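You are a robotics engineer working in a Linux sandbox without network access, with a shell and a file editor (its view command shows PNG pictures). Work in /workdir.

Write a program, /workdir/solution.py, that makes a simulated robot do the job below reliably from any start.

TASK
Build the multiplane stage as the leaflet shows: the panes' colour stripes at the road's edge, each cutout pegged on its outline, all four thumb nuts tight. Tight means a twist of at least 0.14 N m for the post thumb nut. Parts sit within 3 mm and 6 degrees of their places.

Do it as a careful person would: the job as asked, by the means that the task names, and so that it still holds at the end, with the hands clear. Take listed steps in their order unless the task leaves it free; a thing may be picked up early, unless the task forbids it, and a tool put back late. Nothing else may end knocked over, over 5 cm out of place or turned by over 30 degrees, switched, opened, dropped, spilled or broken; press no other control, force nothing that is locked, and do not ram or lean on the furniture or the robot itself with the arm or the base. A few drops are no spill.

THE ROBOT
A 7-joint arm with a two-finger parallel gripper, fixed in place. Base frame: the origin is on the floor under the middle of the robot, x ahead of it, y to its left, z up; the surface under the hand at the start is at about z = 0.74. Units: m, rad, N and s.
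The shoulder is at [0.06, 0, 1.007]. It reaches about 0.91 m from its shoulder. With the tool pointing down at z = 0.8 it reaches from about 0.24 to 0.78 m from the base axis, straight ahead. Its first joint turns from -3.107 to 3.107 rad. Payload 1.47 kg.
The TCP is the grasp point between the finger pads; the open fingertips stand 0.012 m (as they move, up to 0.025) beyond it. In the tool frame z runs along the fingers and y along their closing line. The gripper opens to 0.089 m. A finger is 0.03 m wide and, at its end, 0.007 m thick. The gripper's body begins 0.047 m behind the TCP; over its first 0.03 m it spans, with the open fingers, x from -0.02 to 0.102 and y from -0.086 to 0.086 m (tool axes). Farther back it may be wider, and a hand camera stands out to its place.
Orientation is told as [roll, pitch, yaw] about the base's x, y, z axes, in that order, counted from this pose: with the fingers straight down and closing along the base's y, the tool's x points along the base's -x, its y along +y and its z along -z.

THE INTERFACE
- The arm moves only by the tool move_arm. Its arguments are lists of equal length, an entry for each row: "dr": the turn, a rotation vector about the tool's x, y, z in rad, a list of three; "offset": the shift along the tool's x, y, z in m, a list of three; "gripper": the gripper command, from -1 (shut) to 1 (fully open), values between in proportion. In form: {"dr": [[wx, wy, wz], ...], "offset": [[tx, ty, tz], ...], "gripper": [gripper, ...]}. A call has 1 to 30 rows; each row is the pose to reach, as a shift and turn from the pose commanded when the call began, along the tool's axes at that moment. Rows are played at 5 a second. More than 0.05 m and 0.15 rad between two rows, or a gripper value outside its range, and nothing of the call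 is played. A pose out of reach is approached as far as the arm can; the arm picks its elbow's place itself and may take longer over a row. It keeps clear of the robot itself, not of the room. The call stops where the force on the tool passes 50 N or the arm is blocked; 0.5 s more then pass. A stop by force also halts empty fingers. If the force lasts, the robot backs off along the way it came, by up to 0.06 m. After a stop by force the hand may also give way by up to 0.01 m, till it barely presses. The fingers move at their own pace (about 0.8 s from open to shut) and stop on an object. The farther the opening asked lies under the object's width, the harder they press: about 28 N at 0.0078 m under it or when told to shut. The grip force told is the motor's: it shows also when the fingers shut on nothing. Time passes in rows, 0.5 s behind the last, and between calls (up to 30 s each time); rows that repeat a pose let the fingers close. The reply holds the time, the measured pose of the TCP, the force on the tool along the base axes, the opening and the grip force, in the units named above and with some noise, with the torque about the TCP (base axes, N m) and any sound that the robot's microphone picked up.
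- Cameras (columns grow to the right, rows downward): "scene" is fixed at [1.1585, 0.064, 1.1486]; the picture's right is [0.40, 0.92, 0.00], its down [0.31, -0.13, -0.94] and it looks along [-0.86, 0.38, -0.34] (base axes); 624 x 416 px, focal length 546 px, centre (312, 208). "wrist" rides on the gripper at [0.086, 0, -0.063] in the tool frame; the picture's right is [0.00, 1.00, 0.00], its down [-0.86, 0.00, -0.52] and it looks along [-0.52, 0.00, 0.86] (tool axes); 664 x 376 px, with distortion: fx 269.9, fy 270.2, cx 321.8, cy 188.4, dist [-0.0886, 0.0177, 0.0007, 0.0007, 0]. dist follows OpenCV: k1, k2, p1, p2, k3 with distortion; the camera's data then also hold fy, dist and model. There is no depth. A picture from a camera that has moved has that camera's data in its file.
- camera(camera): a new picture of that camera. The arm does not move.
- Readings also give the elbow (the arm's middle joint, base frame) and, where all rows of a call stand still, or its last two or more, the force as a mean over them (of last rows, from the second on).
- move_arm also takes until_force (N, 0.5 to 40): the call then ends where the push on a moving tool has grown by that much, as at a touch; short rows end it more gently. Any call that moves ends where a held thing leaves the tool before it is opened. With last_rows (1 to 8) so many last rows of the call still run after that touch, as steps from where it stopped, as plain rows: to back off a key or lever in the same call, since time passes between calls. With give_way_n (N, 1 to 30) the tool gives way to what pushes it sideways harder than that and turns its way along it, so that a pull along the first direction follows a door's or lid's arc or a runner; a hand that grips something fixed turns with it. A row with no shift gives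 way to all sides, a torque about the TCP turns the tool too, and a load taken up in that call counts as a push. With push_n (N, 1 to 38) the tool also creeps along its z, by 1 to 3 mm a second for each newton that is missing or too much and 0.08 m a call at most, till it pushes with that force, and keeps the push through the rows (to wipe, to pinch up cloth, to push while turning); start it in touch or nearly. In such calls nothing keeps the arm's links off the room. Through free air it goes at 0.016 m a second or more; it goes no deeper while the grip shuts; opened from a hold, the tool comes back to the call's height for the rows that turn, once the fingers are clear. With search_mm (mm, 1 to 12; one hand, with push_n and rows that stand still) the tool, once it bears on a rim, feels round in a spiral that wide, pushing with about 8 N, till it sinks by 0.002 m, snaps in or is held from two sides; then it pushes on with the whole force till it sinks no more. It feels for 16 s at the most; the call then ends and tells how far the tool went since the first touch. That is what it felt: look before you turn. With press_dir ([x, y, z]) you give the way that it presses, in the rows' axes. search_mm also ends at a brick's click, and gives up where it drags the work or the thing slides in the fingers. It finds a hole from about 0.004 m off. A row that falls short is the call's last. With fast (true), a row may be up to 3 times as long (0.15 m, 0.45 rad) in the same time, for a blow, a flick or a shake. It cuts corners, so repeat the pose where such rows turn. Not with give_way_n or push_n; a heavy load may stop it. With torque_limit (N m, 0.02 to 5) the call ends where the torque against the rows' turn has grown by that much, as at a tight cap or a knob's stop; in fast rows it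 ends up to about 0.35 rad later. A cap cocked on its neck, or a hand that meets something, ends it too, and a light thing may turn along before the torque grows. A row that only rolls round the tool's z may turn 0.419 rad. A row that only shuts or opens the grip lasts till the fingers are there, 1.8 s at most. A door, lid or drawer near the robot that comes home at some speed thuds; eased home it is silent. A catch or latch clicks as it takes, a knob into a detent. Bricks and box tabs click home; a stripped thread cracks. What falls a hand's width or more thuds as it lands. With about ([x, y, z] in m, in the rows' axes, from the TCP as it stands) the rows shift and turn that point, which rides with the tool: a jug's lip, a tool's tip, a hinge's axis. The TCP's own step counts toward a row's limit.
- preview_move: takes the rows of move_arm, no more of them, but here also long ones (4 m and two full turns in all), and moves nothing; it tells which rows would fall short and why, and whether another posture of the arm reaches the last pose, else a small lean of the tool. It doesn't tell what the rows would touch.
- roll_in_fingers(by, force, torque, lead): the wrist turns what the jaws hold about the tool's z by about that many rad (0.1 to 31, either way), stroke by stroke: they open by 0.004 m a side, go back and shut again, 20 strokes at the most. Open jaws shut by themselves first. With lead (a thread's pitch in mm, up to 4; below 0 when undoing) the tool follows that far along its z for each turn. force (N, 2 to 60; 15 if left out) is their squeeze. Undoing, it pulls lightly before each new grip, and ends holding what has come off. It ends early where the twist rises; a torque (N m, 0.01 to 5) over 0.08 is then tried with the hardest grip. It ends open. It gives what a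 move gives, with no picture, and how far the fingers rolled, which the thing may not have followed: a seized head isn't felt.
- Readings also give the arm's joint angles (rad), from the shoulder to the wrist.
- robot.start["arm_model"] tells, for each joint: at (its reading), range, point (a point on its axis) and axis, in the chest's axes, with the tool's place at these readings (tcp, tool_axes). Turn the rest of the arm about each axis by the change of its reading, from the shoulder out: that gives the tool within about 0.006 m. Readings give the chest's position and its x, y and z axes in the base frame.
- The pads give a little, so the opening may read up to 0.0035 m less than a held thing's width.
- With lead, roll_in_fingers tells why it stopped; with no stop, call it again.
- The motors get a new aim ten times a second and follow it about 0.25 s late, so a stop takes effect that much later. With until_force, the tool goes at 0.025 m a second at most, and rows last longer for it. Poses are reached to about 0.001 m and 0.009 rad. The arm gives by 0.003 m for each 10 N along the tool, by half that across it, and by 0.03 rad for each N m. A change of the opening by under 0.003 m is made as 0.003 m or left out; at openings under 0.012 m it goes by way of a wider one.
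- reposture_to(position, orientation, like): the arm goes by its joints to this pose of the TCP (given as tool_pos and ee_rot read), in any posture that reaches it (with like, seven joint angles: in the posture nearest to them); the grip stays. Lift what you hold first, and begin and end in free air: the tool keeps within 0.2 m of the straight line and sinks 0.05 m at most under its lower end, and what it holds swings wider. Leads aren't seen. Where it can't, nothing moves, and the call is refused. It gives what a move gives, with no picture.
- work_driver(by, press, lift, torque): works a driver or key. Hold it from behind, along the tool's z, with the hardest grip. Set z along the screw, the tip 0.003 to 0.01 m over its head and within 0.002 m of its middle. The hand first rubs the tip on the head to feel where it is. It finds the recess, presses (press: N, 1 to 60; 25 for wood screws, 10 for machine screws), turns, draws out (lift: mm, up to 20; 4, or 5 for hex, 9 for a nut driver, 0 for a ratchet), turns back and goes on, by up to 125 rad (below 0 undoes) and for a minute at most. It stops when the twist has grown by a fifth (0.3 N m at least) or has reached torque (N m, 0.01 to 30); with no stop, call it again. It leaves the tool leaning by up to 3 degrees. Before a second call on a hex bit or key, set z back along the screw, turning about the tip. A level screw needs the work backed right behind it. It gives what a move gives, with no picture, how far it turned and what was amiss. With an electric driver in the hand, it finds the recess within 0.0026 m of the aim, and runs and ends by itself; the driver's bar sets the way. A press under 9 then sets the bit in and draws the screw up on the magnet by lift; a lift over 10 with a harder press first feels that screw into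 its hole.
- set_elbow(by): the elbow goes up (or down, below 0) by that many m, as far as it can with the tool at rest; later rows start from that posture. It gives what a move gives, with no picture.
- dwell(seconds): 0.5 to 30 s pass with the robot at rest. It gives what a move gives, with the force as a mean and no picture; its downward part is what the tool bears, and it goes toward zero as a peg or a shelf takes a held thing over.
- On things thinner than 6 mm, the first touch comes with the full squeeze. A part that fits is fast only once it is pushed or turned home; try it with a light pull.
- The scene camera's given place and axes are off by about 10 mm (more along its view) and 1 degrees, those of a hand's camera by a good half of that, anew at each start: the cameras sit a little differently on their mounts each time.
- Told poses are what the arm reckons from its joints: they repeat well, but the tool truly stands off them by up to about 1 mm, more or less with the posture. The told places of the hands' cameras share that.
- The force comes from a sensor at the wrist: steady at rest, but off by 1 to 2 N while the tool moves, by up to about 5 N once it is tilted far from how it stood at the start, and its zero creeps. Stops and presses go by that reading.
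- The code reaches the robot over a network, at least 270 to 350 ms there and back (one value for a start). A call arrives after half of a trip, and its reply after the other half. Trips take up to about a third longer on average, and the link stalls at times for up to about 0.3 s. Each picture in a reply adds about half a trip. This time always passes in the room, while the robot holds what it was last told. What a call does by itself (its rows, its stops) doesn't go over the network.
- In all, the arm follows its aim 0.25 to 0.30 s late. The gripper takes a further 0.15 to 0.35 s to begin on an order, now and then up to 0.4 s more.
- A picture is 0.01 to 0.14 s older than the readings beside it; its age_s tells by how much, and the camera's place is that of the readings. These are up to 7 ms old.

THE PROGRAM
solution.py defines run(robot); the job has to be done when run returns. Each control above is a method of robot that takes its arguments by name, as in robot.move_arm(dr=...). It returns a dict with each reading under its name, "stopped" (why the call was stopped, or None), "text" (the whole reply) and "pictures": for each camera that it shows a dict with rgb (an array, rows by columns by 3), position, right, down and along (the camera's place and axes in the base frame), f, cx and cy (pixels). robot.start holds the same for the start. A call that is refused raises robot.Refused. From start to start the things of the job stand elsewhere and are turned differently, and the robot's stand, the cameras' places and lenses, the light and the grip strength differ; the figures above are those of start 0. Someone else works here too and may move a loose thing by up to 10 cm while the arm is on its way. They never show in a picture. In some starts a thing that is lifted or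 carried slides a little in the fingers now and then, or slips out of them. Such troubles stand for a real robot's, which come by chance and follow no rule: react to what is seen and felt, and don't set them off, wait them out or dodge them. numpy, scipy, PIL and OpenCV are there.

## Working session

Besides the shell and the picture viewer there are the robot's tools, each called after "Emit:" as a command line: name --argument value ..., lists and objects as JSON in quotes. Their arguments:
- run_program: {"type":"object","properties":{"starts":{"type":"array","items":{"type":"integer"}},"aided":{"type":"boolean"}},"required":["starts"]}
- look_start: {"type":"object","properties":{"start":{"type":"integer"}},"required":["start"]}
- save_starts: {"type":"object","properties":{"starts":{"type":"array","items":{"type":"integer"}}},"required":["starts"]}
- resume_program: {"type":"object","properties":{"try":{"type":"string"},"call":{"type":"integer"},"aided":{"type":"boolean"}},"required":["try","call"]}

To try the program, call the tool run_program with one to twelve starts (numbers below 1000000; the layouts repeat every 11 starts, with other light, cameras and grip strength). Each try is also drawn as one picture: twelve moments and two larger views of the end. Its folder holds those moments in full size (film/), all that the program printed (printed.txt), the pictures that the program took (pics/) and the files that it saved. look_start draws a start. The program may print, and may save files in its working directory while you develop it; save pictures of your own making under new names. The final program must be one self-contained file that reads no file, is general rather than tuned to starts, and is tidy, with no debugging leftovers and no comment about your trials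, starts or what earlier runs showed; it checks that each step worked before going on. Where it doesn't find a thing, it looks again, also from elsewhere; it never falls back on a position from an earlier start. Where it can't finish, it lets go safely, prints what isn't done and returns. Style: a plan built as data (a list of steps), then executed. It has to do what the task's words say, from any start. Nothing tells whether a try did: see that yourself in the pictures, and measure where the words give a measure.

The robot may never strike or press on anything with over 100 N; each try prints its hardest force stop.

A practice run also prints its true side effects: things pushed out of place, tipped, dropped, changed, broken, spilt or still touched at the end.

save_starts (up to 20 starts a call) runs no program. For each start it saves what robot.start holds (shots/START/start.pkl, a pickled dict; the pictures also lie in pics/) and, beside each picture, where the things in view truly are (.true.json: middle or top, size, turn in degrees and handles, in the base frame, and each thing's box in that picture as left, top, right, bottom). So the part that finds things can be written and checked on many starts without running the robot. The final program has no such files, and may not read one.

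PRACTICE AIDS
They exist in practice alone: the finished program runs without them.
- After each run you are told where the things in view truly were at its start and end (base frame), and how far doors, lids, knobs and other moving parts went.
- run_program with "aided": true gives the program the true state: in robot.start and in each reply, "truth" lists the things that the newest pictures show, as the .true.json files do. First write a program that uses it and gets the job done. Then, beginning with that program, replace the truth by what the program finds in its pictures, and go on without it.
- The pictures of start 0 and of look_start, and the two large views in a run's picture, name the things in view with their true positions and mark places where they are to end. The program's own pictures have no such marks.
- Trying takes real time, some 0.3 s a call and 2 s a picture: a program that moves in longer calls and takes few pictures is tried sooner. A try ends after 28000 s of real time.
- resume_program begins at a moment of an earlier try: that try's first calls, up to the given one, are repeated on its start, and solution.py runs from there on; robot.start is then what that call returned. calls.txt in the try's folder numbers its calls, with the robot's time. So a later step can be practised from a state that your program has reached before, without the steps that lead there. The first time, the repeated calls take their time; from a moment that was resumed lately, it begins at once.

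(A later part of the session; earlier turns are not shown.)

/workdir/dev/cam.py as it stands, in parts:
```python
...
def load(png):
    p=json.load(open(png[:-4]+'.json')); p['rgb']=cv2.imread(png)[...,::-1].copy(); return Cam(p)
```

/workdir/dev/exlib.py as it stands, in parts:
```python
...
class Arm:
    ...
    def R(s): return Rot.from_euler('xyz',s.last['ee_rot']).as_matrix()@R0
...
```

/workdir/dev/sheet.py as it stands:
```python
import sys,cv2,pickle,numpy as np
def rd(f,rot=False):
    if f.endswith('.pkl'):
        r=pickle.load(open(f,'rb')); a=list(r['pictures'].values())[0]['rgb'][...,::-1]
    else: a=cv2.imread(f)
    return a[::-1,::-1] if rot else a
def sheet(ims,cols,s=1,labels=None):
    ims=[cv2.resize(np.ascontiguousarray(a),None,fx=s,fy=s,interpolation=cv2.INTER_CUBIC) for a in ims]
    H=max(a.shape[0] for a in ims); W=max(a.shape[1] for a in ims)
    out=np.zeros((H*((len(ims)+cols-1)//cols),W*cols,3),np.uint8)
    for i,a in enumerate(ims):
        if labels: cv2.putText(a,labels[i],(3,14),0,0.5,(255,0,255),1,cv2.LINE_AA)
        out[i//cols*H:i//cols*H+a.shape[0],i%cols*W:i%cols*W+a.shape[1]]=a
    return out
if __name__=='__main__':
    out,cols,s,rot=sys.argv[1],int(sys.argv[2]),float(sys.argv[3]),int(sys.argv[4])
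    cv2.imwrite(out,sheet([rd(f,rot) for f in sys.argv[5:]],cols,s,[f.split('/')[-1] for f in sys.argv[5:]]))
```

```bash
mkdir -p /workdir/src; cd /workdir; cat > src/10_core.py <<'E'
import copy

import cv2
import numpy as np
from scipy import ndimage
from scipy.spatial.transform import Rotation

MM = 0.001
DEG = np.pi / 180
UP = np.array([0.0, 0.0, 1.0])


# ---------------------------------------------------------------- poses (4 x 4)

def pose(xyz=(0, 0, 0), turn=(0, 0, 0)):
    """A pose from a place and a rotation vector or matrix."""
    T = np.eye(4)
    turn = np.asarray(turn, float)
    T[:3, :3] = turn if turn.ndim == 2 else cv2.Rodrigues(turn)[0]
    T[:3, 3] = xyz
    return T


def flat(x, y, z, yaw=0.0):
    return pose((x, y, z), (0, 0, yaw))


def inv(T):
    return pose(-T[:3, :3].T @ T[:3, 3], T[:3, :3].T)


def apply(T, points):
    return np.asarray(points) @ T[:3, :3].T + T[:3, 3]


def rotvec(R):
    return Rotation.from_matrix(R[:3, :3]).as_rotvec()


def nudged(T, shift=(0, 0, 0), turn=(0, 0, 0)):
    """T shifted, and turned about its own origin, along the outer axes."""
    return pose(T[:3, 3] + shift, pose(turn=turn)[:3, :3] @ T[:3, :3])


def raised(T, by):
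    return nudged(T, (0, 0, by))


def difference(A, B):
    """The shift and turn that nudge B onto A."""
    return np.r_[A[:3, 3] - B[:3, 3], rotvec(A[:3, :3] @ B[:3, :3].T)]


def wrap(angle):
    return (angle + np.pi) % (2 * np.pi) - np.pi


def yaw_of(T):
    return np.arctan2(T[1, 0] - T[0, 1], T[0, 0] + T[1, 1])


def tilt_of(T):
    return np.arccos(min(1.0, abs(T[2, 2])))


def unit(v):
    v = np.asarray(v, float)
    return v / np.maximum(np.linalg.norm(v, axis=-1, keepdims=True), 1e-12)


# ---------------------------------------------------------------- pictures

class View:
    """A picture with its camera. `eye` is the camera's true pose in its told pose."""

    def __init__(self, picture, eye=None, blind=None):
        self.image = np.asarray(picture["rgb"], np.float32)
        axes = np.array([picture["right"], picture["down"], picture["along"]], float).T
        self.told = pose(picture["position"], Rotation.from_matrix(axes).as_matrix())
        self.eye = np.eye(4) if eye is None else eye
        self.focal = np.array([picture["f"], picture.get("fy", picture["f"])], float)
        self.centre = np.array([picture["cx"], picture["cy"]], float) - 0.5
        self.lens = np.array(picture.get("dist", np.zeros(5)), float)
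        self.blind = np.zeros(self.image.shape[:2], bool) if blind is None else blind

    @property
    def pose(self):
        return self.told @ self.eye

    @property
    def place(self):
        return self.pose[:3, 3]

    def project(self, points):
        """Pixels of points in the base frame; far off the picture for those behind it."""
        q = apply(inv(self.pose), points)
        depth = np.maximum(q[..., 2], 1e-4)
        x, y = np.clip(q[..., 0] / depth, -3, 3), np.clip(q[..., 1] / depth, -3, 3)
        k1, k2, p1, p2, k3 = self.lens
        r2 = x * x + y * y
        scale = 1 + r2 * (k1 + r2 * (k2 + r2 * k3))
        bent = np.stack([x * scale + 2 * p1 * x * y + p2 * (r2 + 2 * x * x),
                         y * scale + p1 * (r2 + 2 * y * y) + 2 * p2 * x * y], -1)
        return np.where((r2 < 4)[..., None], bent * self.focal + self.centre, -999.0)

    def rays(self, pixels):
        pixels = np.asarray(pixels, float)
        K = np.array([[self.focal[0], 0, self.centre[0]], [0, self.focal[1], self.centre[1]], [0, 0, 1]])
        xy = cv2.undistortPointsIter(pixels.reshape(-1, 1, 2), K, self.lens, None, None, (3, 20, 1e-6))
        rays = np.c_[xy.reshape(-1, 2), np.ones(len(xy))] @ self.pose[:3, :3].T
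        return unit(rays).reshape(pixels.shape[:-1] + (3,))

    def on_level(self, pixels, z):
        rays = self.rays(pixels)
        return self.place + rays * ((z - self.place[2]) / np.minimum(rays[..., 2], -1e-3))[..., None]

    def shows(self, pixels, margin=3):
        rows, columns = self.blind.shape
        u, v = np.rint(pixels[..., 0]).astype(int), np.rint(pixels[..., 1]).astype(int)
        inside = (u >= margin) & (u < columns - margin) & (v >= margin) & (v < rows - margin)
        return inside & ~self.blind[np.clip(v, 0, rows - 1), np.clip(u, 0, columns - 1)]

    def sample(self, pixels, image=None, how=cv2.INTER_LINEAR):
        pixels = pixels.astype(np.float32)
        return cv2.remap(self.image if image is None else image, pixels[..., 0], pixels[..., 1],
                         how, borderMode=cv2.BORDER_REPLICATE)


# ---------------------------------------------------------------- edge models and their fit

STEP, BRIGHT_LINE, DARK_INSIDE, BRIGHT_INSIDE = range(4)


def circle(x, y, radius, start=0.0, end=360.0, count=32):
    angles = np.linspace(start, end, count, endpoint=end - start < 360) * DEG
    return np.c_[x + radius * np.cos(angles), y + radius * np.sin(angles)]


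def rectangle(x, y, length, width):
    return np.array([(-1, -1), (1, -1), (1, 1), (-1, 1)]) * (length / 2, width / 2) + (x, y)


def walk(corners, spacing, closed=True):
    """Evenly spaced points along a polygon, and its direction at each."""
    corners = np.asarray(corners, float)
    corners = np.vstack([corners, corners[:1]]) if closed else corners
    sides = np.diff(corners, axis=0)
    ends = np.r_[0, np.cumsum(np.linalg.norm(sides, axis=1))]
    count = max(2, round(ends[-1] / spacing))
    s = (np.arange(count) + 0.5) * ends[-1] / count
    index = np.searchsorted(ends, s) - 1
    along = unit(sides)[index]
    return corners[index] + along * (s - ends[index])[:, None], along


class Edges:
    """Points on a thing's edges. Polygons are given anticlockwise, in mm."""

    def __init__(self):
        self.point, self.along = np.zeros((0, 3)), np.zeros((0, 3))
        self.faces, self.kind, self.weight = np.zeros((0, 2, 3)), np.zeros(0, int), np.zeros(0)

    def add(self, point, along, face_a, face_b, kind, weight):
        count = len(point)
        faces = np.stack([np.broadcast_to(f, (count, 3)) for f in (face_a, face_b)], 1)
        self.point = np.vstack([self.point, point * MM])
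        self.along = np.vstack([self.along, np.broadcast_to(along, (count, 3))])
        self.faces = np.vstack([self.faces, faces])
        self.kind = np.r_[self.kind, np.full(count, kind)]
        self.weight = np.r_[self.weight, np.full(count, weight)]
        return self

    def marking(self, corners, z, kind=STEP, closed=True, spacing=2.0, weight=1.0):
        """Something printed on, or cut into, a face that looks up."""
        xy, along = walk(corners, spacing, closed)
        return self.add(np.c_[xy, np.full(len(xy), z)], np.c_[along, np.zeros(len(xy))], UP, UP, kind, weight)

    def prism(self, corners, foot, top, spacing=2.0, foot_weight=0.3):
        xy, along = walk(corners, spacing)
        along = np.c_[along, np.zeros(len(xy))]
        outward = np.cross(along, UP)
        self.add(np.c_[xy, np.full(len(xy), top)], along, UP, outward, STEP, 1.0)
        return self.add(np.c_[xy, np.full(len(xy), foot)], along, -UP, outward, STEP, foot_weight)

    def seen(self, T, view):
        """Which points a view shows, their pixels, and the picture's direction across the edge."""
        points = apply(T, self.point)
        sight = unit(apply(inv(T), view.place) - self.point)
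        pixels = view.project(points)
        facing = np.einsum("nij,nj->ni", self.faces, sight).max(1) > 0.25
        index = np.flatnonzero(facing & view.shows(pixels))
        ahead = view.project(points[index] + 0.3 * MM * self.along[index] @ T[:3, :3].T)
        along = unit(ahead - pixels[index])
        return index, pixels[index], np.c_[-along[:, 1], along[:, 0]]


def feel_edges(view, pixels, outward, kind, reach):
    """For each point, the shift in pixels to its likeliest edge, and that edge's contrast."""
    steps = np.arange(-2 * reach - 5, 2 * reach + 6) * 0.5
    along = outward[:, ::-1] * (1, -1)
    line = pixels[:, None] + steps[None, :, None] * outward[:, None]
    profile = sum(view.sample(line + side * along[:, None], how=cv2.INTER_CUBIC) for side in (-1, 0, 1)) / 3
    profile = ndimage.gaussian_filter1d(profile, 0.8, axis=1)
    slope = profile[:, 4:-2] - profile[:, 2:-4]
    ridge = profile[:, 3:-3] - np.maximum(profile[:, 6:], profile[:, :-6])
    bump = profile[:, 3:-3] - (profile[:, 6:] + profile[:, :-6]) / 2
    kind = kind[:, None]
    response = np.select(
        [kind == BRIGHT_LINE, kind == DARK_INSIDE, kind == BRIGHT_INSIDE],
        [bump.mean(2) * (ridge.mean(2) > -0.3 * bump.mean(2)), slope.mean(2), -slope.mean(2)],
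        np.sqrt((slope ** 2).mean(2)))
    response = np.maximum(response, 0)
    steps = steps[4:-4]
    left, middle, right = response[:, :-2], response[:, 1:-1], response[:, 2:]
    merit = np.sqrt(middle) * (middle >= left) * (middle > right) * np.exp(-0.7 * (steps / reach) ** 2)
    rows, best = np.arange(len(merit)), merit.argmax(1)
    a, b, c = left[rows, best], middle[rows, best], right[rows, best]
    shift = steps[best] + 0.25 * np.clip((a - c) / np.minimum(a - 2 * b + c, -1e-6), -1, 1)
    return shift, b * (merit[rows, best] > 0)


class Fit:
    """A fitted pose: `score` is the share of the edges in view that lie on edges of the pictures."""

    def __init__(self, T, score, count, spread):
        self.T, self.score, self.count, self.spread = T, score, count, spread


def fit_edges(edges, T, views, sigma, reaches=(6, 4, 3, 2, 2), prior=None, eye_sigma=None):
    """Moves the pose T till the edges lie on those of the views. `sigma` tells how far, along and
    about the base's axes, it may well be from the prior. With eye_sigma the camera's mount is
    fitted too."""
    prior = T if prior is None else prior
    size = 6 if eye_sigma is None else 12
    stiffness = np.diag(1 / np.r_[sigma, [] if eye_sigma is None else eye_sigma] ** 2)
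    for reach in reaches:
        rows, shifts, trusts, weights = [], [], [], []
        for view in views:
            index, pixels, outward = edges.seen(T, view)
            if len(index) < 3:
                continue
            shift, contrast = feel_edges(view, pixels, outward, edges.kind[index], reach)
            points = apply(T, edges.point[index])
            push = np.stack([((view.project(points + axis * 1e-5) - pixels) * outward).sum(1)
                             for axis in np.eye(3)], 1) / 1e-5
            row = [push, np.cross(points - T[:3, 3], push)]
            if eye_sigma is not None:
                axes = view.pose[:3, :3]
                row += [-push @ axes, -np.cross(points - view.place, push) @ axes]
            rows.append(np.hstack(row))
            shifts.append(shift)
            trusts.append(contrast ** 2 / (contrast ** 2 + 5.0 ** 2))
            weights.append(edges.weight[index])
        if not rows:
            return Fit(T, 0.0, 0, np.asarray(sigma, float))
        J, shift, trust, weight = (np.concatenate(a) for a in (rows, shifts, trusts, weights))
        offset = np.r_[difference(T, prior), difference(views[0].eye, np.eye(4))][:size]
        step = np.zeros(size)
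        for width in np.array([1.0, 0.6, 0.4, 0.3]) * reach:
            w = weight * trust / (1 + ((shift - J @ step) / width) ** 2) ** 2 / reach ** 2
            information = J.T @ (J * w[:, None]) + stiffness
            step = np.linalg.solve(information, J.T @ (w * shift) - stiffness @ offset)
        T = nudged(T, step[:3], step[3:6])
        if eye_sigma is not None:
            views[0].eye[:] = views[0].eye @ pose(step[6:9], step[9:])
    agreement = trust * np.exp(-0.5 * ((shift - J @ step) / 0.6) ** 2)
    return Fit(T, weight @ agreement / weight.sum(), weight.sum(), np.sqrt(np.diag(np.linalg.inv(information)))[:6])
E
cat > dev/common.py <<'E'
import sys,pickle,glob,json,os
import numpy as np,cv2
np.set_printoptions(precision=4,suppress=True,linewidth=160)
def src(*names):
    g={}
    for f in sorted(glob.glob('/workdir/src/*.py')):
        if not names or os.path.basename(f)[:2] in names: exec(compile(open(f).read(),f,'exec'),g)
    g.pop('__builtins__'); 
    import builtins; g['__builtins__']=builtins
    return g
def pic(f):
    if f.endswith('.pkl'):
        r=pickle.load(open(f,'rb')); return r['pictures'].get('wrist') or r['pictures']['scene']
    p=json.load(open(f[:-4]+'.json')); p['rgb']=cv2.imread(f)[...,::-1].copy(); return p
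def overlay(view,items,s=2,crop=None):
    im=cv2.resize(np.clip(view.image,0,255).astype(np.uint8)[...,::-1],None,fx=s,fy=s,interpolation=cv2.INTER_CUBIC); allp=[]
    for e,T in items:
        i,p,o=e.seen(T,view); allp.append(p)
        for u,v in (p+0.5)*s-0.5: cv2.circle(im,(int(u*16),int(v*16)),12,(255,0,255),-1,cv2.LINE_AA,4)
    if crop:
        p=np.vstack(allp); c=((p.min(0)+p.max(0))/2*s).astype(int) if len(p) else np.array([332*s,188*s],int)
        w,h=crop; im=cv2.copyMakeBorder(im,h,h,w,w,0); im=im[c[1]+h//2:c[1]+h//2+h,c[0]+w//2:c[0]+w//2+w]
    return im
def rect(view,T,w,h,res):
    u,v=np.meshgrid((np.arange(int(round(w/res)))+.5)*res-w/2,h/2-(np.arange(int(round(h/res)))+.5)*res)
    P=np.stack([u,v,0*u],-1)*1e-3@T[:3,:3].T+T[:3,3]; uv=view.project(P)
    return view.sample(uv,how=cv2.INTER_CUBIC),view.shows(uv)
def ruler(im,w,h,res,step=10,lines=False):
    im=np.ascontiguousarray(np.clip(im,0,255).astype(np.uint8)[...,::-1])
    for k in range(-50,51):
        x=int(round((k*step+w/2)/res-.5)); y=int(round((h/2-k*step)/res-.5))
        if 0<=x<im.shape[1]: cv2.line(im,(x,0),(x,8),(255,0,255),1); cv2.putText(im,str(k*step),(x-8,20),0,0.35,(255,0,255),1)
        if 0<=y<im.shape[0]: cv2.line(im,(0,y),(8,y),(255,0,255),1); cv2.putText(im,str(k*step),(10,y+4),0,0.35,(255,0,255),1)
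    return im
from sheet import sheet
E
cat > dev/cal0.py <<'E'
from common import *
globals().update(src('10'))
def base_edges(s=1.0):
    e=Edges()
    e.marking(np.array([(-62,-23),(62,-23)])*s,0,closed=False)
    e.marking(np.array([(62,-20),(62,55.5),(-62,55.5),(-62,-20)])*s,0,closed=False)
    for k in range(-2,3): e.marking(np.array([(k*24.8-6,-44.5),(k*24.8+6,-44.5)])*s,0,BRIGHT_LINE,closed=False)
    e.marking(rectangle(0,0,160,114)*s,0,weight=0.3)
    return e
def openmask():
    m=np.zeros((376,664),np.uint8)
    for sx in (1,-1): cv2.fillPoly(m,[np.array([(322+sx*x,y) for x,y in [(65,238),(150,238),(270,376),(65,376)]])],1)
    return m>0
if __name__=='__main__':
  for d,fs,T0 in (('runs/004_start4',[f'c{i}' for i in range(13)],flat(0.675,0,0.757,-np.pi/2)),('runs/003_start0',['v0','v1','v2','v8','v9'],flat(0.303,0.522,0.757))):
    eye=np.eye(4); V=[View(pic(f'{d}/{f}.pkl'),eye,openmask()) for f in fs]
    for s in (0.98,0.99,1.0,1.01):
        e=base_edges(s); eye[:]=np.eye(4)
        f=fit_edges(e,T0,V,[.02,.02,.005,.002,.002,.1],(16,16,12,12,8,6,4,3,2,2),eye_sigma=[.006]*3+[.012]*3)
        print(s,f.score,f.T[:3,3],rotvec(f.T),difference(eye,np.eye(4))*1000)
    cv2.imwrite(f'tmp/cal{d[-1]}.png',sheet([overlay(v,[(e,f.T)],1) for v in V[:6]],3))
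E
python3 dev/cal0.py
```

```text
0.98 0.41663547409488977 [0.6693 0.0003 0.7614] [ 0.0001 -0.0005 -1.5764] [ 1.6211 -3.022   8.6202 -6.0199 -1.4459  3.6336]
0.99 0.42604293518697056 [0.6691 0.0003 0.7619] [ 0.0001 -0.0006 -1.5749] [  1.0428  -3.6794   6.0919 -10.4743   1.4842   2.1659]
1.0 0.4407497478769591 [0.669  0.0003 0.7609] [ 0.0002 -0.0004 -1.5764] [ 1.0076 -3.2345  4.6248 -7.8861  1.4261  3.8404]
1.01 0.4740120016062059 [0.6687 0.0003 0.7611] [ 0.0002 -0.0009 -1.5744] [  0.672   -4.2801   2.228  -13.4811   3.5197   0.8712]
0.98 0.4752347273274184 [0.3048 0.5255 0.7646] [-0.0002  0.      0.004 ] [-0.1411 -2.3289  1.6493 23.7422 -8.0189  1.5796]
0.99 0.47570921132137856 [0.3062 0.5251 0.7637] [-0.0002 -0.0001  0.0033] [-0.3171 -2.3311  0.4388 22.4006 -2.517   3.229 ]
1.0 0.47381301048443264 [0.3081 0.5245 0.7626] [-0.0001  0.0001  0.0032] [-0.4943 -2.1167 -0.7402 21.5963  4.0642  5.2133]
1.01 0.44626060470047196 [0.307  0.5245 0.7611] [-0.0002  0.0001  0.0011] [-0.4783 -2.3745 -2.2449 20.9324  0.135   4.2199]
```

```bash
cd /workdir; cat > dev/cal1.py <<'E'
from common import *
globals().update(src('10'))
from cal0 import openmask
from scipy.optimize import least_squares
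def calib(files,T0,z0):
    eye=np.eye(4); V=[View(pic(f),eye,openmask()) for f in files]
    W,H,res=150,124,0.4
    T=T0.copy()
    corr=np.zeros((len(V),6)); told=[v.told.copy() for v in V]
    def g(im):
        im=cv2.GaussianBlur(im,(0,0),1.0); a=im[...,2]*0.5+im[...,1]*0.5
        return a-cv2.GaussianBlur(a,(0,0),12)
    pts=np.array([(x,y) for x in (-55,0,55) for y in (-45,0,45)],float)
    for it in range(4):
        R=[rect(v,T,W,H,res) for v in V]; ref=g(R[0][0]); obs=[]
        for i,(im,m) in enumerate(R):
            Hm=np.eye(3,dtype=np.float32); a=g(im); mm=cv2.erode(m.astype(np.uint8),np.ones((15,15)))
            if it==0:
                sh,_=cv2.phaseCorrelate(ref.astype(float),a.astype(float)); Hm[0,2],Hm[1,2]=sh
            try: cc,Hm=cv2.findTransformECC(ref,a,Hm,cv2.MOTION_HOMOGRAPHY,(3,100,1e-6),mm,5)
            except Exception as e: print('fail',i); continue
            px=np.c_[(pts[:,0]+W/2)/res-.5,(H/2-pts[:,1])/res-.5]; q=cv2.perspectiveTransform(px[None],Hm.astype(float))[0]
            P=np.c_[(q[:,0]+.5)*res-W/2,H/2-(q[:,1]+.5)*res,0*q[:,0]]*MM
            uv=V[i].project(apply(T,P)); ok=V[i].shows(uv)
            if cc>0.6: obs.append((i,uv,ok))
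        def f(x):
            eye[:]=pose(x[:3],x[3:6]); P=np.c_[x[7:25].reshape(-1,2),np.full(9,x[6])]; c=x[25:].reshape(-1,6); r=[]
            for i,v in enumerate(V): v.told=nudged(told[i],c[i,:3],c[i,3:])
            for i,uv,ok in obs: r.append(((V[i].project(P)-uv)[ok]/0.2).ravel())
            return np.concatenate(r+[(c/([.0003]*3+[.0008]*3)).ravel(),x[:3]/.006,x[3:6]/.012,[(x[6]-z0)/0.0005]])
        x0=np.r_[difference(eye,np.eye(4)),T[2,3],apply(T,np.c_[pts,0*pts[:,0]]*MM)[:,:2].ravel(),corr.ravel()]
        s=least_squares(f,x0,x_scale=1e-3,loss='soft_l1'); f(s.x); corr=s.x[25:].reshape(-1,6); T[2,3]=s.x[6]
        print(it,len(obs),'eye',s.x[:6]*1000,'z',s.x[6],'rms',np.sqrt(np.mean(s.fun**2)))
    print((corr*1000).round(2))
    return V,T
if __name__=='__main__':
    V,T=calib([f'runs/004_start4/c{i}.pkl' for i in range(10)],flat(0.672,0,0.757,-np.pi/2),0.757)
    pickle.dump(([v.told for v in V],V[0].eye),open('tmp/cal4.pkl','wb'))
    R=[rect(v,T,180,130,0.15) for v in V]
    A=np.nanmedian(np.array([np.where(m[...,None],im,np.nan) for im,m in R]),0)
    cv2.imwrite('tmp/a.png',ruler(np.nan_to_num(A),180,130,0.15))
E
python3 dev/cal1.py
```

```text
fail 3
fail 4
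fail 7
fail 8
0 6 eye [-0.3312 -2.179  -4.1991 -5.0844  8.4906 -4.0169] z 0.7576453930372896 rms 0.38718905507708623
1 10 eye [-0.1225 -2.8173 -4.2485 -7.611   7.3708 -3.0735] z 0.7578937876620729 rms 0.37806587825822796
2 10 eye [-0.1197 -2.807  -4.2419 -7.563   7.361  -3.0805] z 0.7578989267849457 rms 0.38105022421067997
3 10 eye [-0.1171 -2.8028 -4.2435 -7.5483  7.3543 -3.1046] z 0.7579004212155104 rms 0.38084635946122375
[[-0.09 -0.25 -0.15 -0.37  0.17 -0.1 ]
 [ 0.02 -0.1  -0.22 -0.1  -0.11 -0.21]
 [ 0.03  0.03 -0.43  0.06 -0.31  0.17]
 [-0.04  0.18  0.12  0.17  0.1   0.02]
 [ 0.   -0.02 -0.13 -0.07 -0.01  0.21]
 [ 0.05 -0.05  0.25  0.06 -0.09  0.18]
 [ 0.15  0.32  0.05  0.36 -0.21  0.06]
 [-0.02 -0.06  0.21 -0.03 -0.18 -0.36]
 [-0.09  0.03  0.12  0.09 -0.08 -0.08]
 [-0.01 -0.01 -0.13 -0.05 -0.12  0.01]]
```

View /workdir/tmp/a.png

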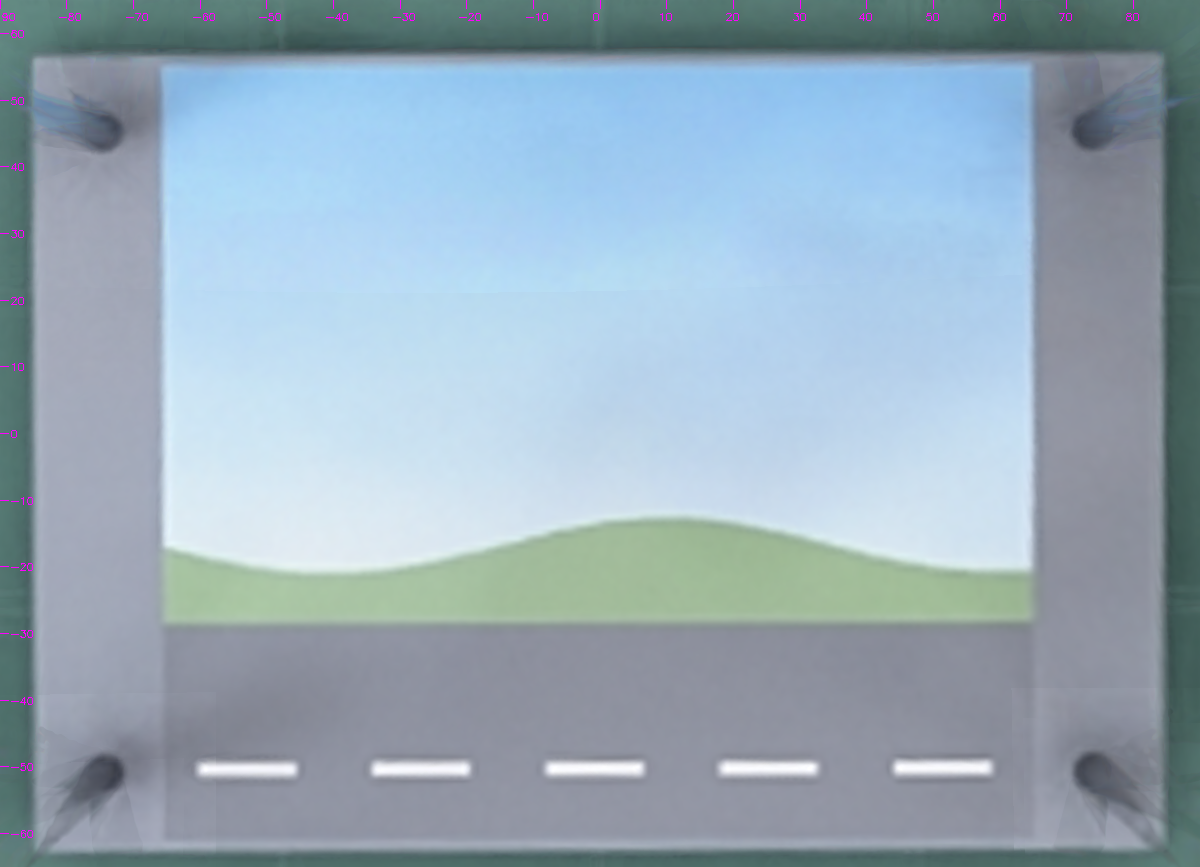

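```bash
cd /workdir; cat > dev/cal2.py <<'E'
from common import *
globals().update(src('10'))
from cal0 import openmask
from scipy.optimize import curve_fit
told,eye=pickle.load(open('tmp/cal4.pkl','rb'))
V=[View(pic(f'runs/004_start4/c{i}.pkl'),eye,openmask()) for i in range(10)]
for v,t in zip(V,told): v.told=t
T=flat(0.669,0.0002,0.7579,-np.pi/2); W,H,res=180,130,0.1
R=[rect(v,T,W,H,res) for v in V]
A=np.nanmedian(np.array([np.where(m[...,None],im,np.nan) for im,m in R]),0)
X=(np.arange(A.shape[1])+.5)*res-W/2; Y=H/2-(np.arange(A.shape[0])+.5)*res
def edge(x,y,dx,dy,r=2.0):
    s=np.arange(-r,r,0.05); p=0
    for t in np.arange(-0.6,0.61,0.2):
        px=x+s*dx-t*dy; py=y+s*dy+t*dx
        p=p+cv2.remap(A.astype(np.float32),((px+W/2)/res-.5).astype(np.float32)[None],((H/2-py)/res-.5).astype(np.float32)[None],1)[0]
    g=np.linalg.norm(np.gradient(ndimage.gaussian_filter1d(p,3,axis=0),axis=0),axis=1); w=np.maximum(g-0.5*g.max(),0)
    k=(w@s)/w.sum(); return round(x+k*dx,2),round(y+k*dy,2)
print('print l/r',[edge(x,y,1,0) for x in (-65,65) for y in (0,50)])
print('plate l/r',[edge(x,y,1,0) for x in (-85,85) for y in (-20,20)])
print('top',[edge(x,58,0,1,1.2) for x in (-50,0,50)],[edge(x,60,0,1,1.2) for x in (-50,0,50)],[edge(x,-60,0,1,1.2) for x in (-50,0,50)])
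print('road',[edge(x,-25.5,0,1) for x in (-50,0,50)])
h=np.array([edge(x,-14,0,1,6) for x in range(-62,63,4)])
f=lambda x,a,b,c,d:a+b*np.sin((x-c)*2*np.pi/d); p,_=curve_fit(f,h[:,0],h[:,1],[-14,4,-15,100]); print('hill',p,np.abs(f(h[:,0],*p)-h[:,1]).max())
for k in range(-2,3): print('dash',edge(k*26-8,-47.3,1,0),edge(k*26+7,-47.3,1,0),edge(k*26,-46.2,0,1,1),edge(k*26,-48.4,0,1,1))
# post tips
for sx,sy in ((1,1),(-1,-1)):
  ims=[]
  for z in (0.846,0.850,0.854,0.858):
    Tp=T@flat(sx*.074,sy*.048,z-T[2,3]); R=[rect(v,Tp,20,20,0.1) for v in V]
    ims.append(ruler(np.nanmean(np.array([np.where(m[...,None],im,np.nan) for im,m in R]),0),20,20,0.1,5))
  cv2.imwrite(f'tmp/p{sx}.png',np.hstack(ims))
cv2.imwrite('tmp/a.png',np.vstack([cv2.imread('tmp/p1.png'),cv2.imread('tmp/p-1.png')]))
E
python3 dev/cal2.py 2>&1 | sed 's/np.float64//g'
```

```text
print l/r [((-65.27), (0.0)), ((-65.5), (50.0)), ((65.23), (0.0)), ((64.99), (50.0))]
plate l/r [((-84.72), (-20.0)), ((-84.79), (20.0)), ((84.79), (-20.0)), ((84.68), (20.0))]
top [((-50.0), (58.41)), ((0.0), (58.36)), ((50.0), (58.3))] [((-50.0), (59.78)), ((0.0), (59.69)), ((50.0), (59.82))] [((-50.0), (-59.75)), ((0.0), (-59.56)), ((50.0), (-59.36))]
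road [((-50.0), (-25.55)), ((0.0), (-25.42)), ((50.0), (-25.28))]
hill [-13.8474   4.1024 -15.0566 101.393 ] 0.3017518884746977
dash ((-60.11), (-47.3)) ((-45.28), (-47.3)) ((-52.0), (-46.47)) ((-52.0), (-48.41))
dash ((-33.98), (-47.3)) ((-19.3), (-47.3)) ((-26.0), (-46.35)) ((-26.0), (-48.35))
dash ((-7.89), (-47.3)) ((6.76), (-47.3)) ((0.0), (-46.33)) ((0.0), (-48.18))
dash ((18.15), (-47.3)) ((32.79), (-47.3)) ((26.0), (-46.32)) ((26.0), (-48.22))
dash ((44.33), (-47.3)) ((58.99), (-47.3)) ((52.0), (-46.16)) ((52.0), (-48.2))
```

View /workdir/tmp/a.png

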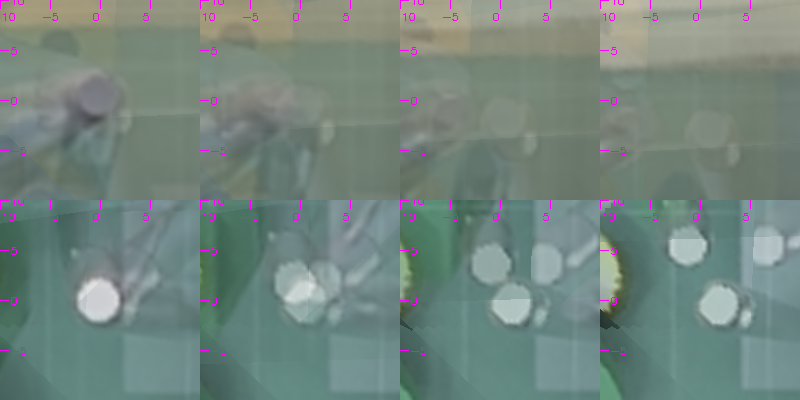

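```bash
cd /workdir; cat > src/20_shapes.py <<'E'


def base_edges():
    x = np.linspace(-63, 63, 43)
    edges = Edges().marking(np.c_[x, -13.85 + 4.1 * np.sin((x + 15.1) * 2 * np.pi / 101.4)], 0, closed=False)
    edges.marking([(-63, -25.4), (63, -25.4)], 0, closed=False, spacing=3)
    edges.marking([(65.1, -23), (65.1, 58.2), (-65.1, 58.2), (-65.1, -23)], 0, closed=False, spacing=3)
    for middle in np.arange(-2, 3) * 26.1 - 0.55:
        edges.marking([(middle - 6, -47.3), (middle + 6, -47.3)], 0, BRIGHT_LINE, closed=False)
        for side in (-1, 1):
            edges.marking([(middle + side * 7.3, -47.3 - side * 0.3), (middle + side * 7.3, -47.3 + side * 0.3)],
                          0, BRIGHT_INSIDE, closed=False)
    return edges.marking(rectangle(0, 0, 169.6, 119.6), 0, spacing=4, weight=0.4)
E
cat > dev/cal3.py <<'E'
from common import *
globals().update(src('10','20'))
from cal0 import openmask
def load(d,fs,T0,others=()):
    eye=np.eye(4); V=[View(pic(f'{d}/{f}.pkl'),eye,openmask()) for f in fs]
    f=fit_edges(base_edges(),T0,V,[.02,.02,.0003,.001,.001,.1],(16,16,12,12,8,6,4,3,2,2,2),eye_sigma=[.006]*3+[.012]*3)
    print(f.score,f.T[:3,3],rotvec(f.T),difference(eye,np.eye(4))*1000)
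    return {k:View(pic(f'{d}/{k}.pkl'),eye,openmask()) for k in list(fs)+list(others)},f.T
def get():
    V4,T4=load('runs/004_start4',[f'c{i}' for i in range(13)],flat(0.67,0,0.758,-np.pi/2),['h0','h1','h2','closed'])
    V0,T0=load('runs/003_start0',['v0','v1','v2','v7','v8','v9','v10'],flat(0.303,0.522,0.758),['v3','v4','v5','v6','v11'])
    return V4,T4,V0,T0
if __name__=='__main__':
    V4,T4,V0,T0=get()
    for k,v in list(V4.items())[:13]+list(V0.items())[:7]:
        f=fit_edges(base_edges(),T4 if k[0]=='c' else T0,[v],[.002]*3+[.001]*3,(3,2,2)); print(k,round(f.score,2),int(f.count),difference(f.T,T4 if k[0]=='c' else T0)*1000)
    ims=[]
    for k,T in (('v3',flat(.205,.323,.765)),('v3',flat(.205,.395,.765)),('v4',flat(.290,.323,.765)),('v4',flat(.289,.396,.765)),('v5',flat(.376,.323,.765)),('v5',flat(.357,.393,.765,93*DEG))):
        ims.append(ruler(rect(V0[k],T,60,60,0.12)[0],60,60,0.12,5))
    cv2.imwrite('tmp/a.png',sheet(ims,3))
    ims=[]
    for k,T in (('v7',flat(.555,.535,.760)),('v10',flat(.045,.535,.760)),('v11',flat(.049,.344,.760,170*DEG))):
        ims.append(ruler(rect(V0[k],T,220,130,0.2)[0],220,130,0.2,10))
    cv2.imwrite('tmp/b.png',sheet(ims,1))
E
python3 dev/cal3.py
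```

```text
0.8109759696943983 [0.669  0.0003 0.7583] [ 0.     -0.0001 -1.5713] [ 0.3306 -2.5701 -4.2777 -6.9437  4.9135 -0.7054]
0.7871436386828571 [0.3056 0.5218 0.7581] [ 0.     -0.0002 -0.0016] [ -1.5157  -3.0352 -10.9361   8.2319  -2.6434   8.1148]
c0 0.82 299 [ 0.0873  0.573   0.171   0.0108 -0.0131  0.0496]
c1 0.92 312 [-0.0613  0.1439  0.0868 -0.0053 -0.0285  0.0413]
c2 0.91 312 [-0.1799  0.0082  0.225  -0.0149 -0.0118 -0.0113]
c3 0.84 312 [ 0.094   0.0261 -0.0497 -0.0023 -0.0222 -0.0302]
c4 0.83 308 [-0.0346  0.0299 -0.1222  0.0055 -0.0182  0.0311]
c5 0.83 312 [-0.0278 -0.0408 -0.3993 -0.0259 -0.0123 -0.0744]
c6 0.85 308 [-0.1033 -0.2586 -0.2903 -0.0056 -0.0347 -0.0604]
c7 0.86 312 [ 0.0283 -0.0449 -0.0555 -0.02   -0.0357 -0.0466]
c8 0.86 312 [ 0.0615  0.0466  0.135   0.0207 -0.0421 -0.0218]
c9 0.92 223 [-0.1455 -0.1474 -0.0034 -0.0265 -0.0515 -0.0483]
c10 0.84 193 [ 0.2683 -0.2199  0.1969  0.0022 -0.0054 -0.0899]
c11 0.85 225 [-0.0297 -0.0789  0.1726 -0.0107 -0.0626 -0.0345]
c12 0.86 256 [ 0.0372  0.3067  0.0276  0.0037 -0.0324 -0.0118]
v0 0.8 297 [-0.1239  0.2086  0.459   0.017  -0.0061 -0.0056]
v1 0.81 312 [ 0.1771 -0.172  -0.4547  0.008   0.008   0.0546]
v2 0.78 286 [ 0.0232  0.1201  0.1232  0.0179 -0.0161 -0.0069]
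v7 0.84 114 [-0.354  -0.0154 -0.0567 -0.01    0.0223 -0.0255]
v8 0.8 308 [-0.0703 -0.1976 -0.1178 -0.0062 -0.0499 -0.0875]
v9 0.82 312 [ 0.0679 -0.15   -0.2814  0.0073 -0.0059 -0.0509]
v10 0.82 112 [-0.1765 -0.1655  0.0864 -0.0043 -0.0174 -0.0001]
```

View /workdir/tmp/a.png

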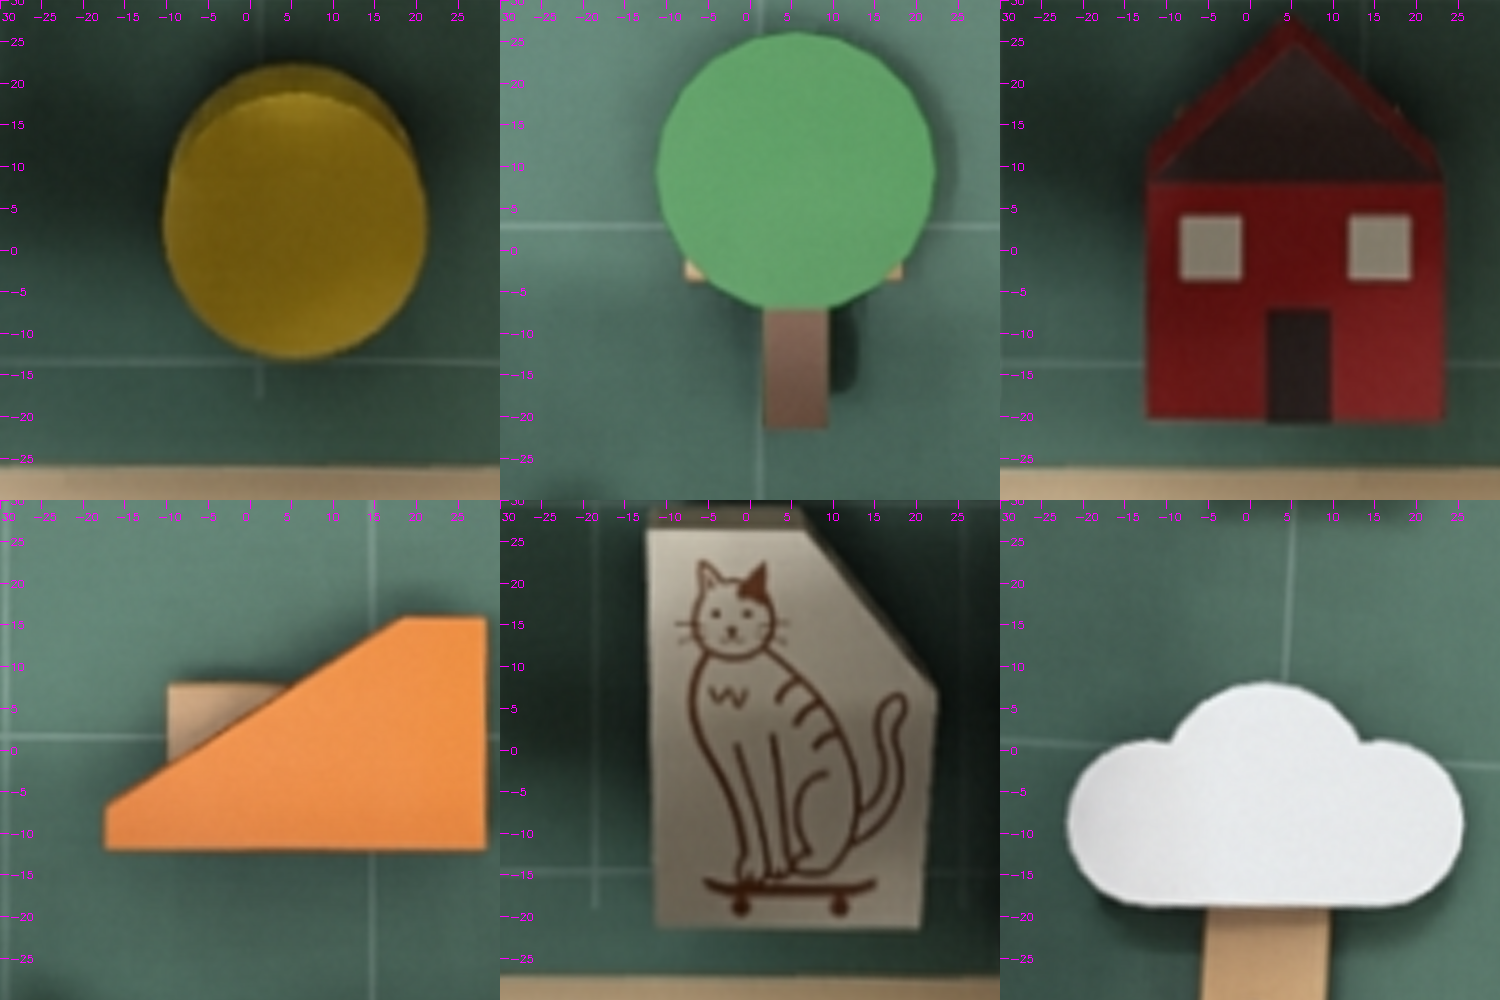

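View /workdir/tmp/b.png

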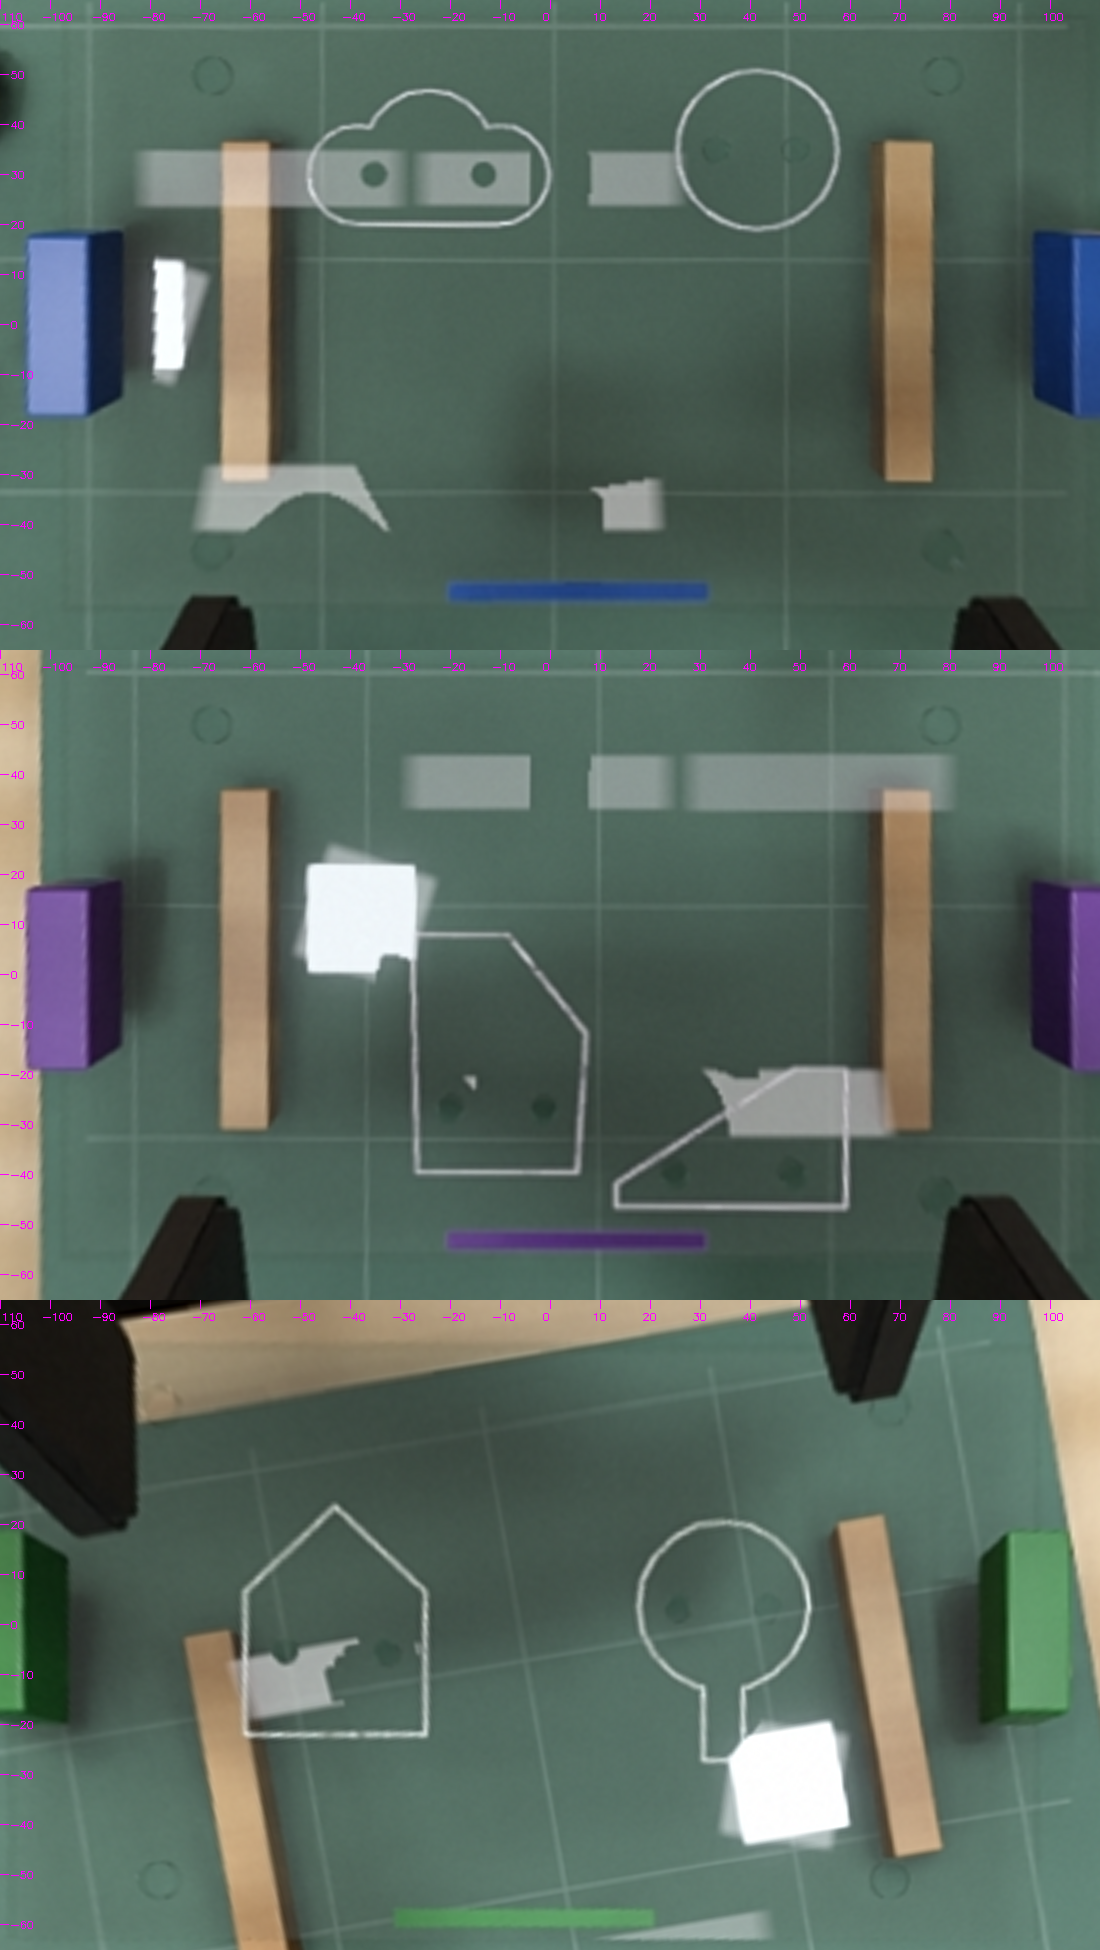

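```bash
cd /workdir
cat > dev/shp.py <<'E'
from common import *
globals().update(src('10','20'))
from cal3 import get
from scipy.optimize import least_squares
V4,T4,V0,T0=get()
off=np.array([.0055,.0028,0])
ims=[]
for v,T in ((V0['v3'],flat(.184+.0055,.449+.0028,.762)),(V4['c12'],flat(.632,.117,.762)),(V4['c11'],flat(.632,.117,.762))):
    ims.append(ruler(rect(v,T,36,36,0.1)[0],36,36,0.1,5))
a=np.hstack(ims); ims=[]
for v,T in ((V0['v6'],flat(.503+.0055,.392+.0028,.779,99*DEG)),(V0['v6'],flat(.565+.0055,.37+.0028,.773,90*DEG)),(V0['v7'],flat(.721+.0055,.486+.0028,.758,62*DEG))):
    ims.append(ruler(rect(v,T,135,30,0.125)[0],135,30,0.125,5))
cv2.imwrite('tmp/a.png',np.vstack([a]+ims))
E
python3 dev/shp.py
```

```text
0.8109759696943983 [0.669  0.0003 0.7583] [ 0.     -0.0001 -1.5713] [ 0.3306 -2.5701 -4.2777 -6.9437  4.9135 -0.7054]
0.7871436386828571 [0.3056 0.5218 0.7581] [ 0.     -0.0002 -0.0016] [ -1.5157  -3.0352 -10.9361   8.2319  -2.6434   8.1148]
```

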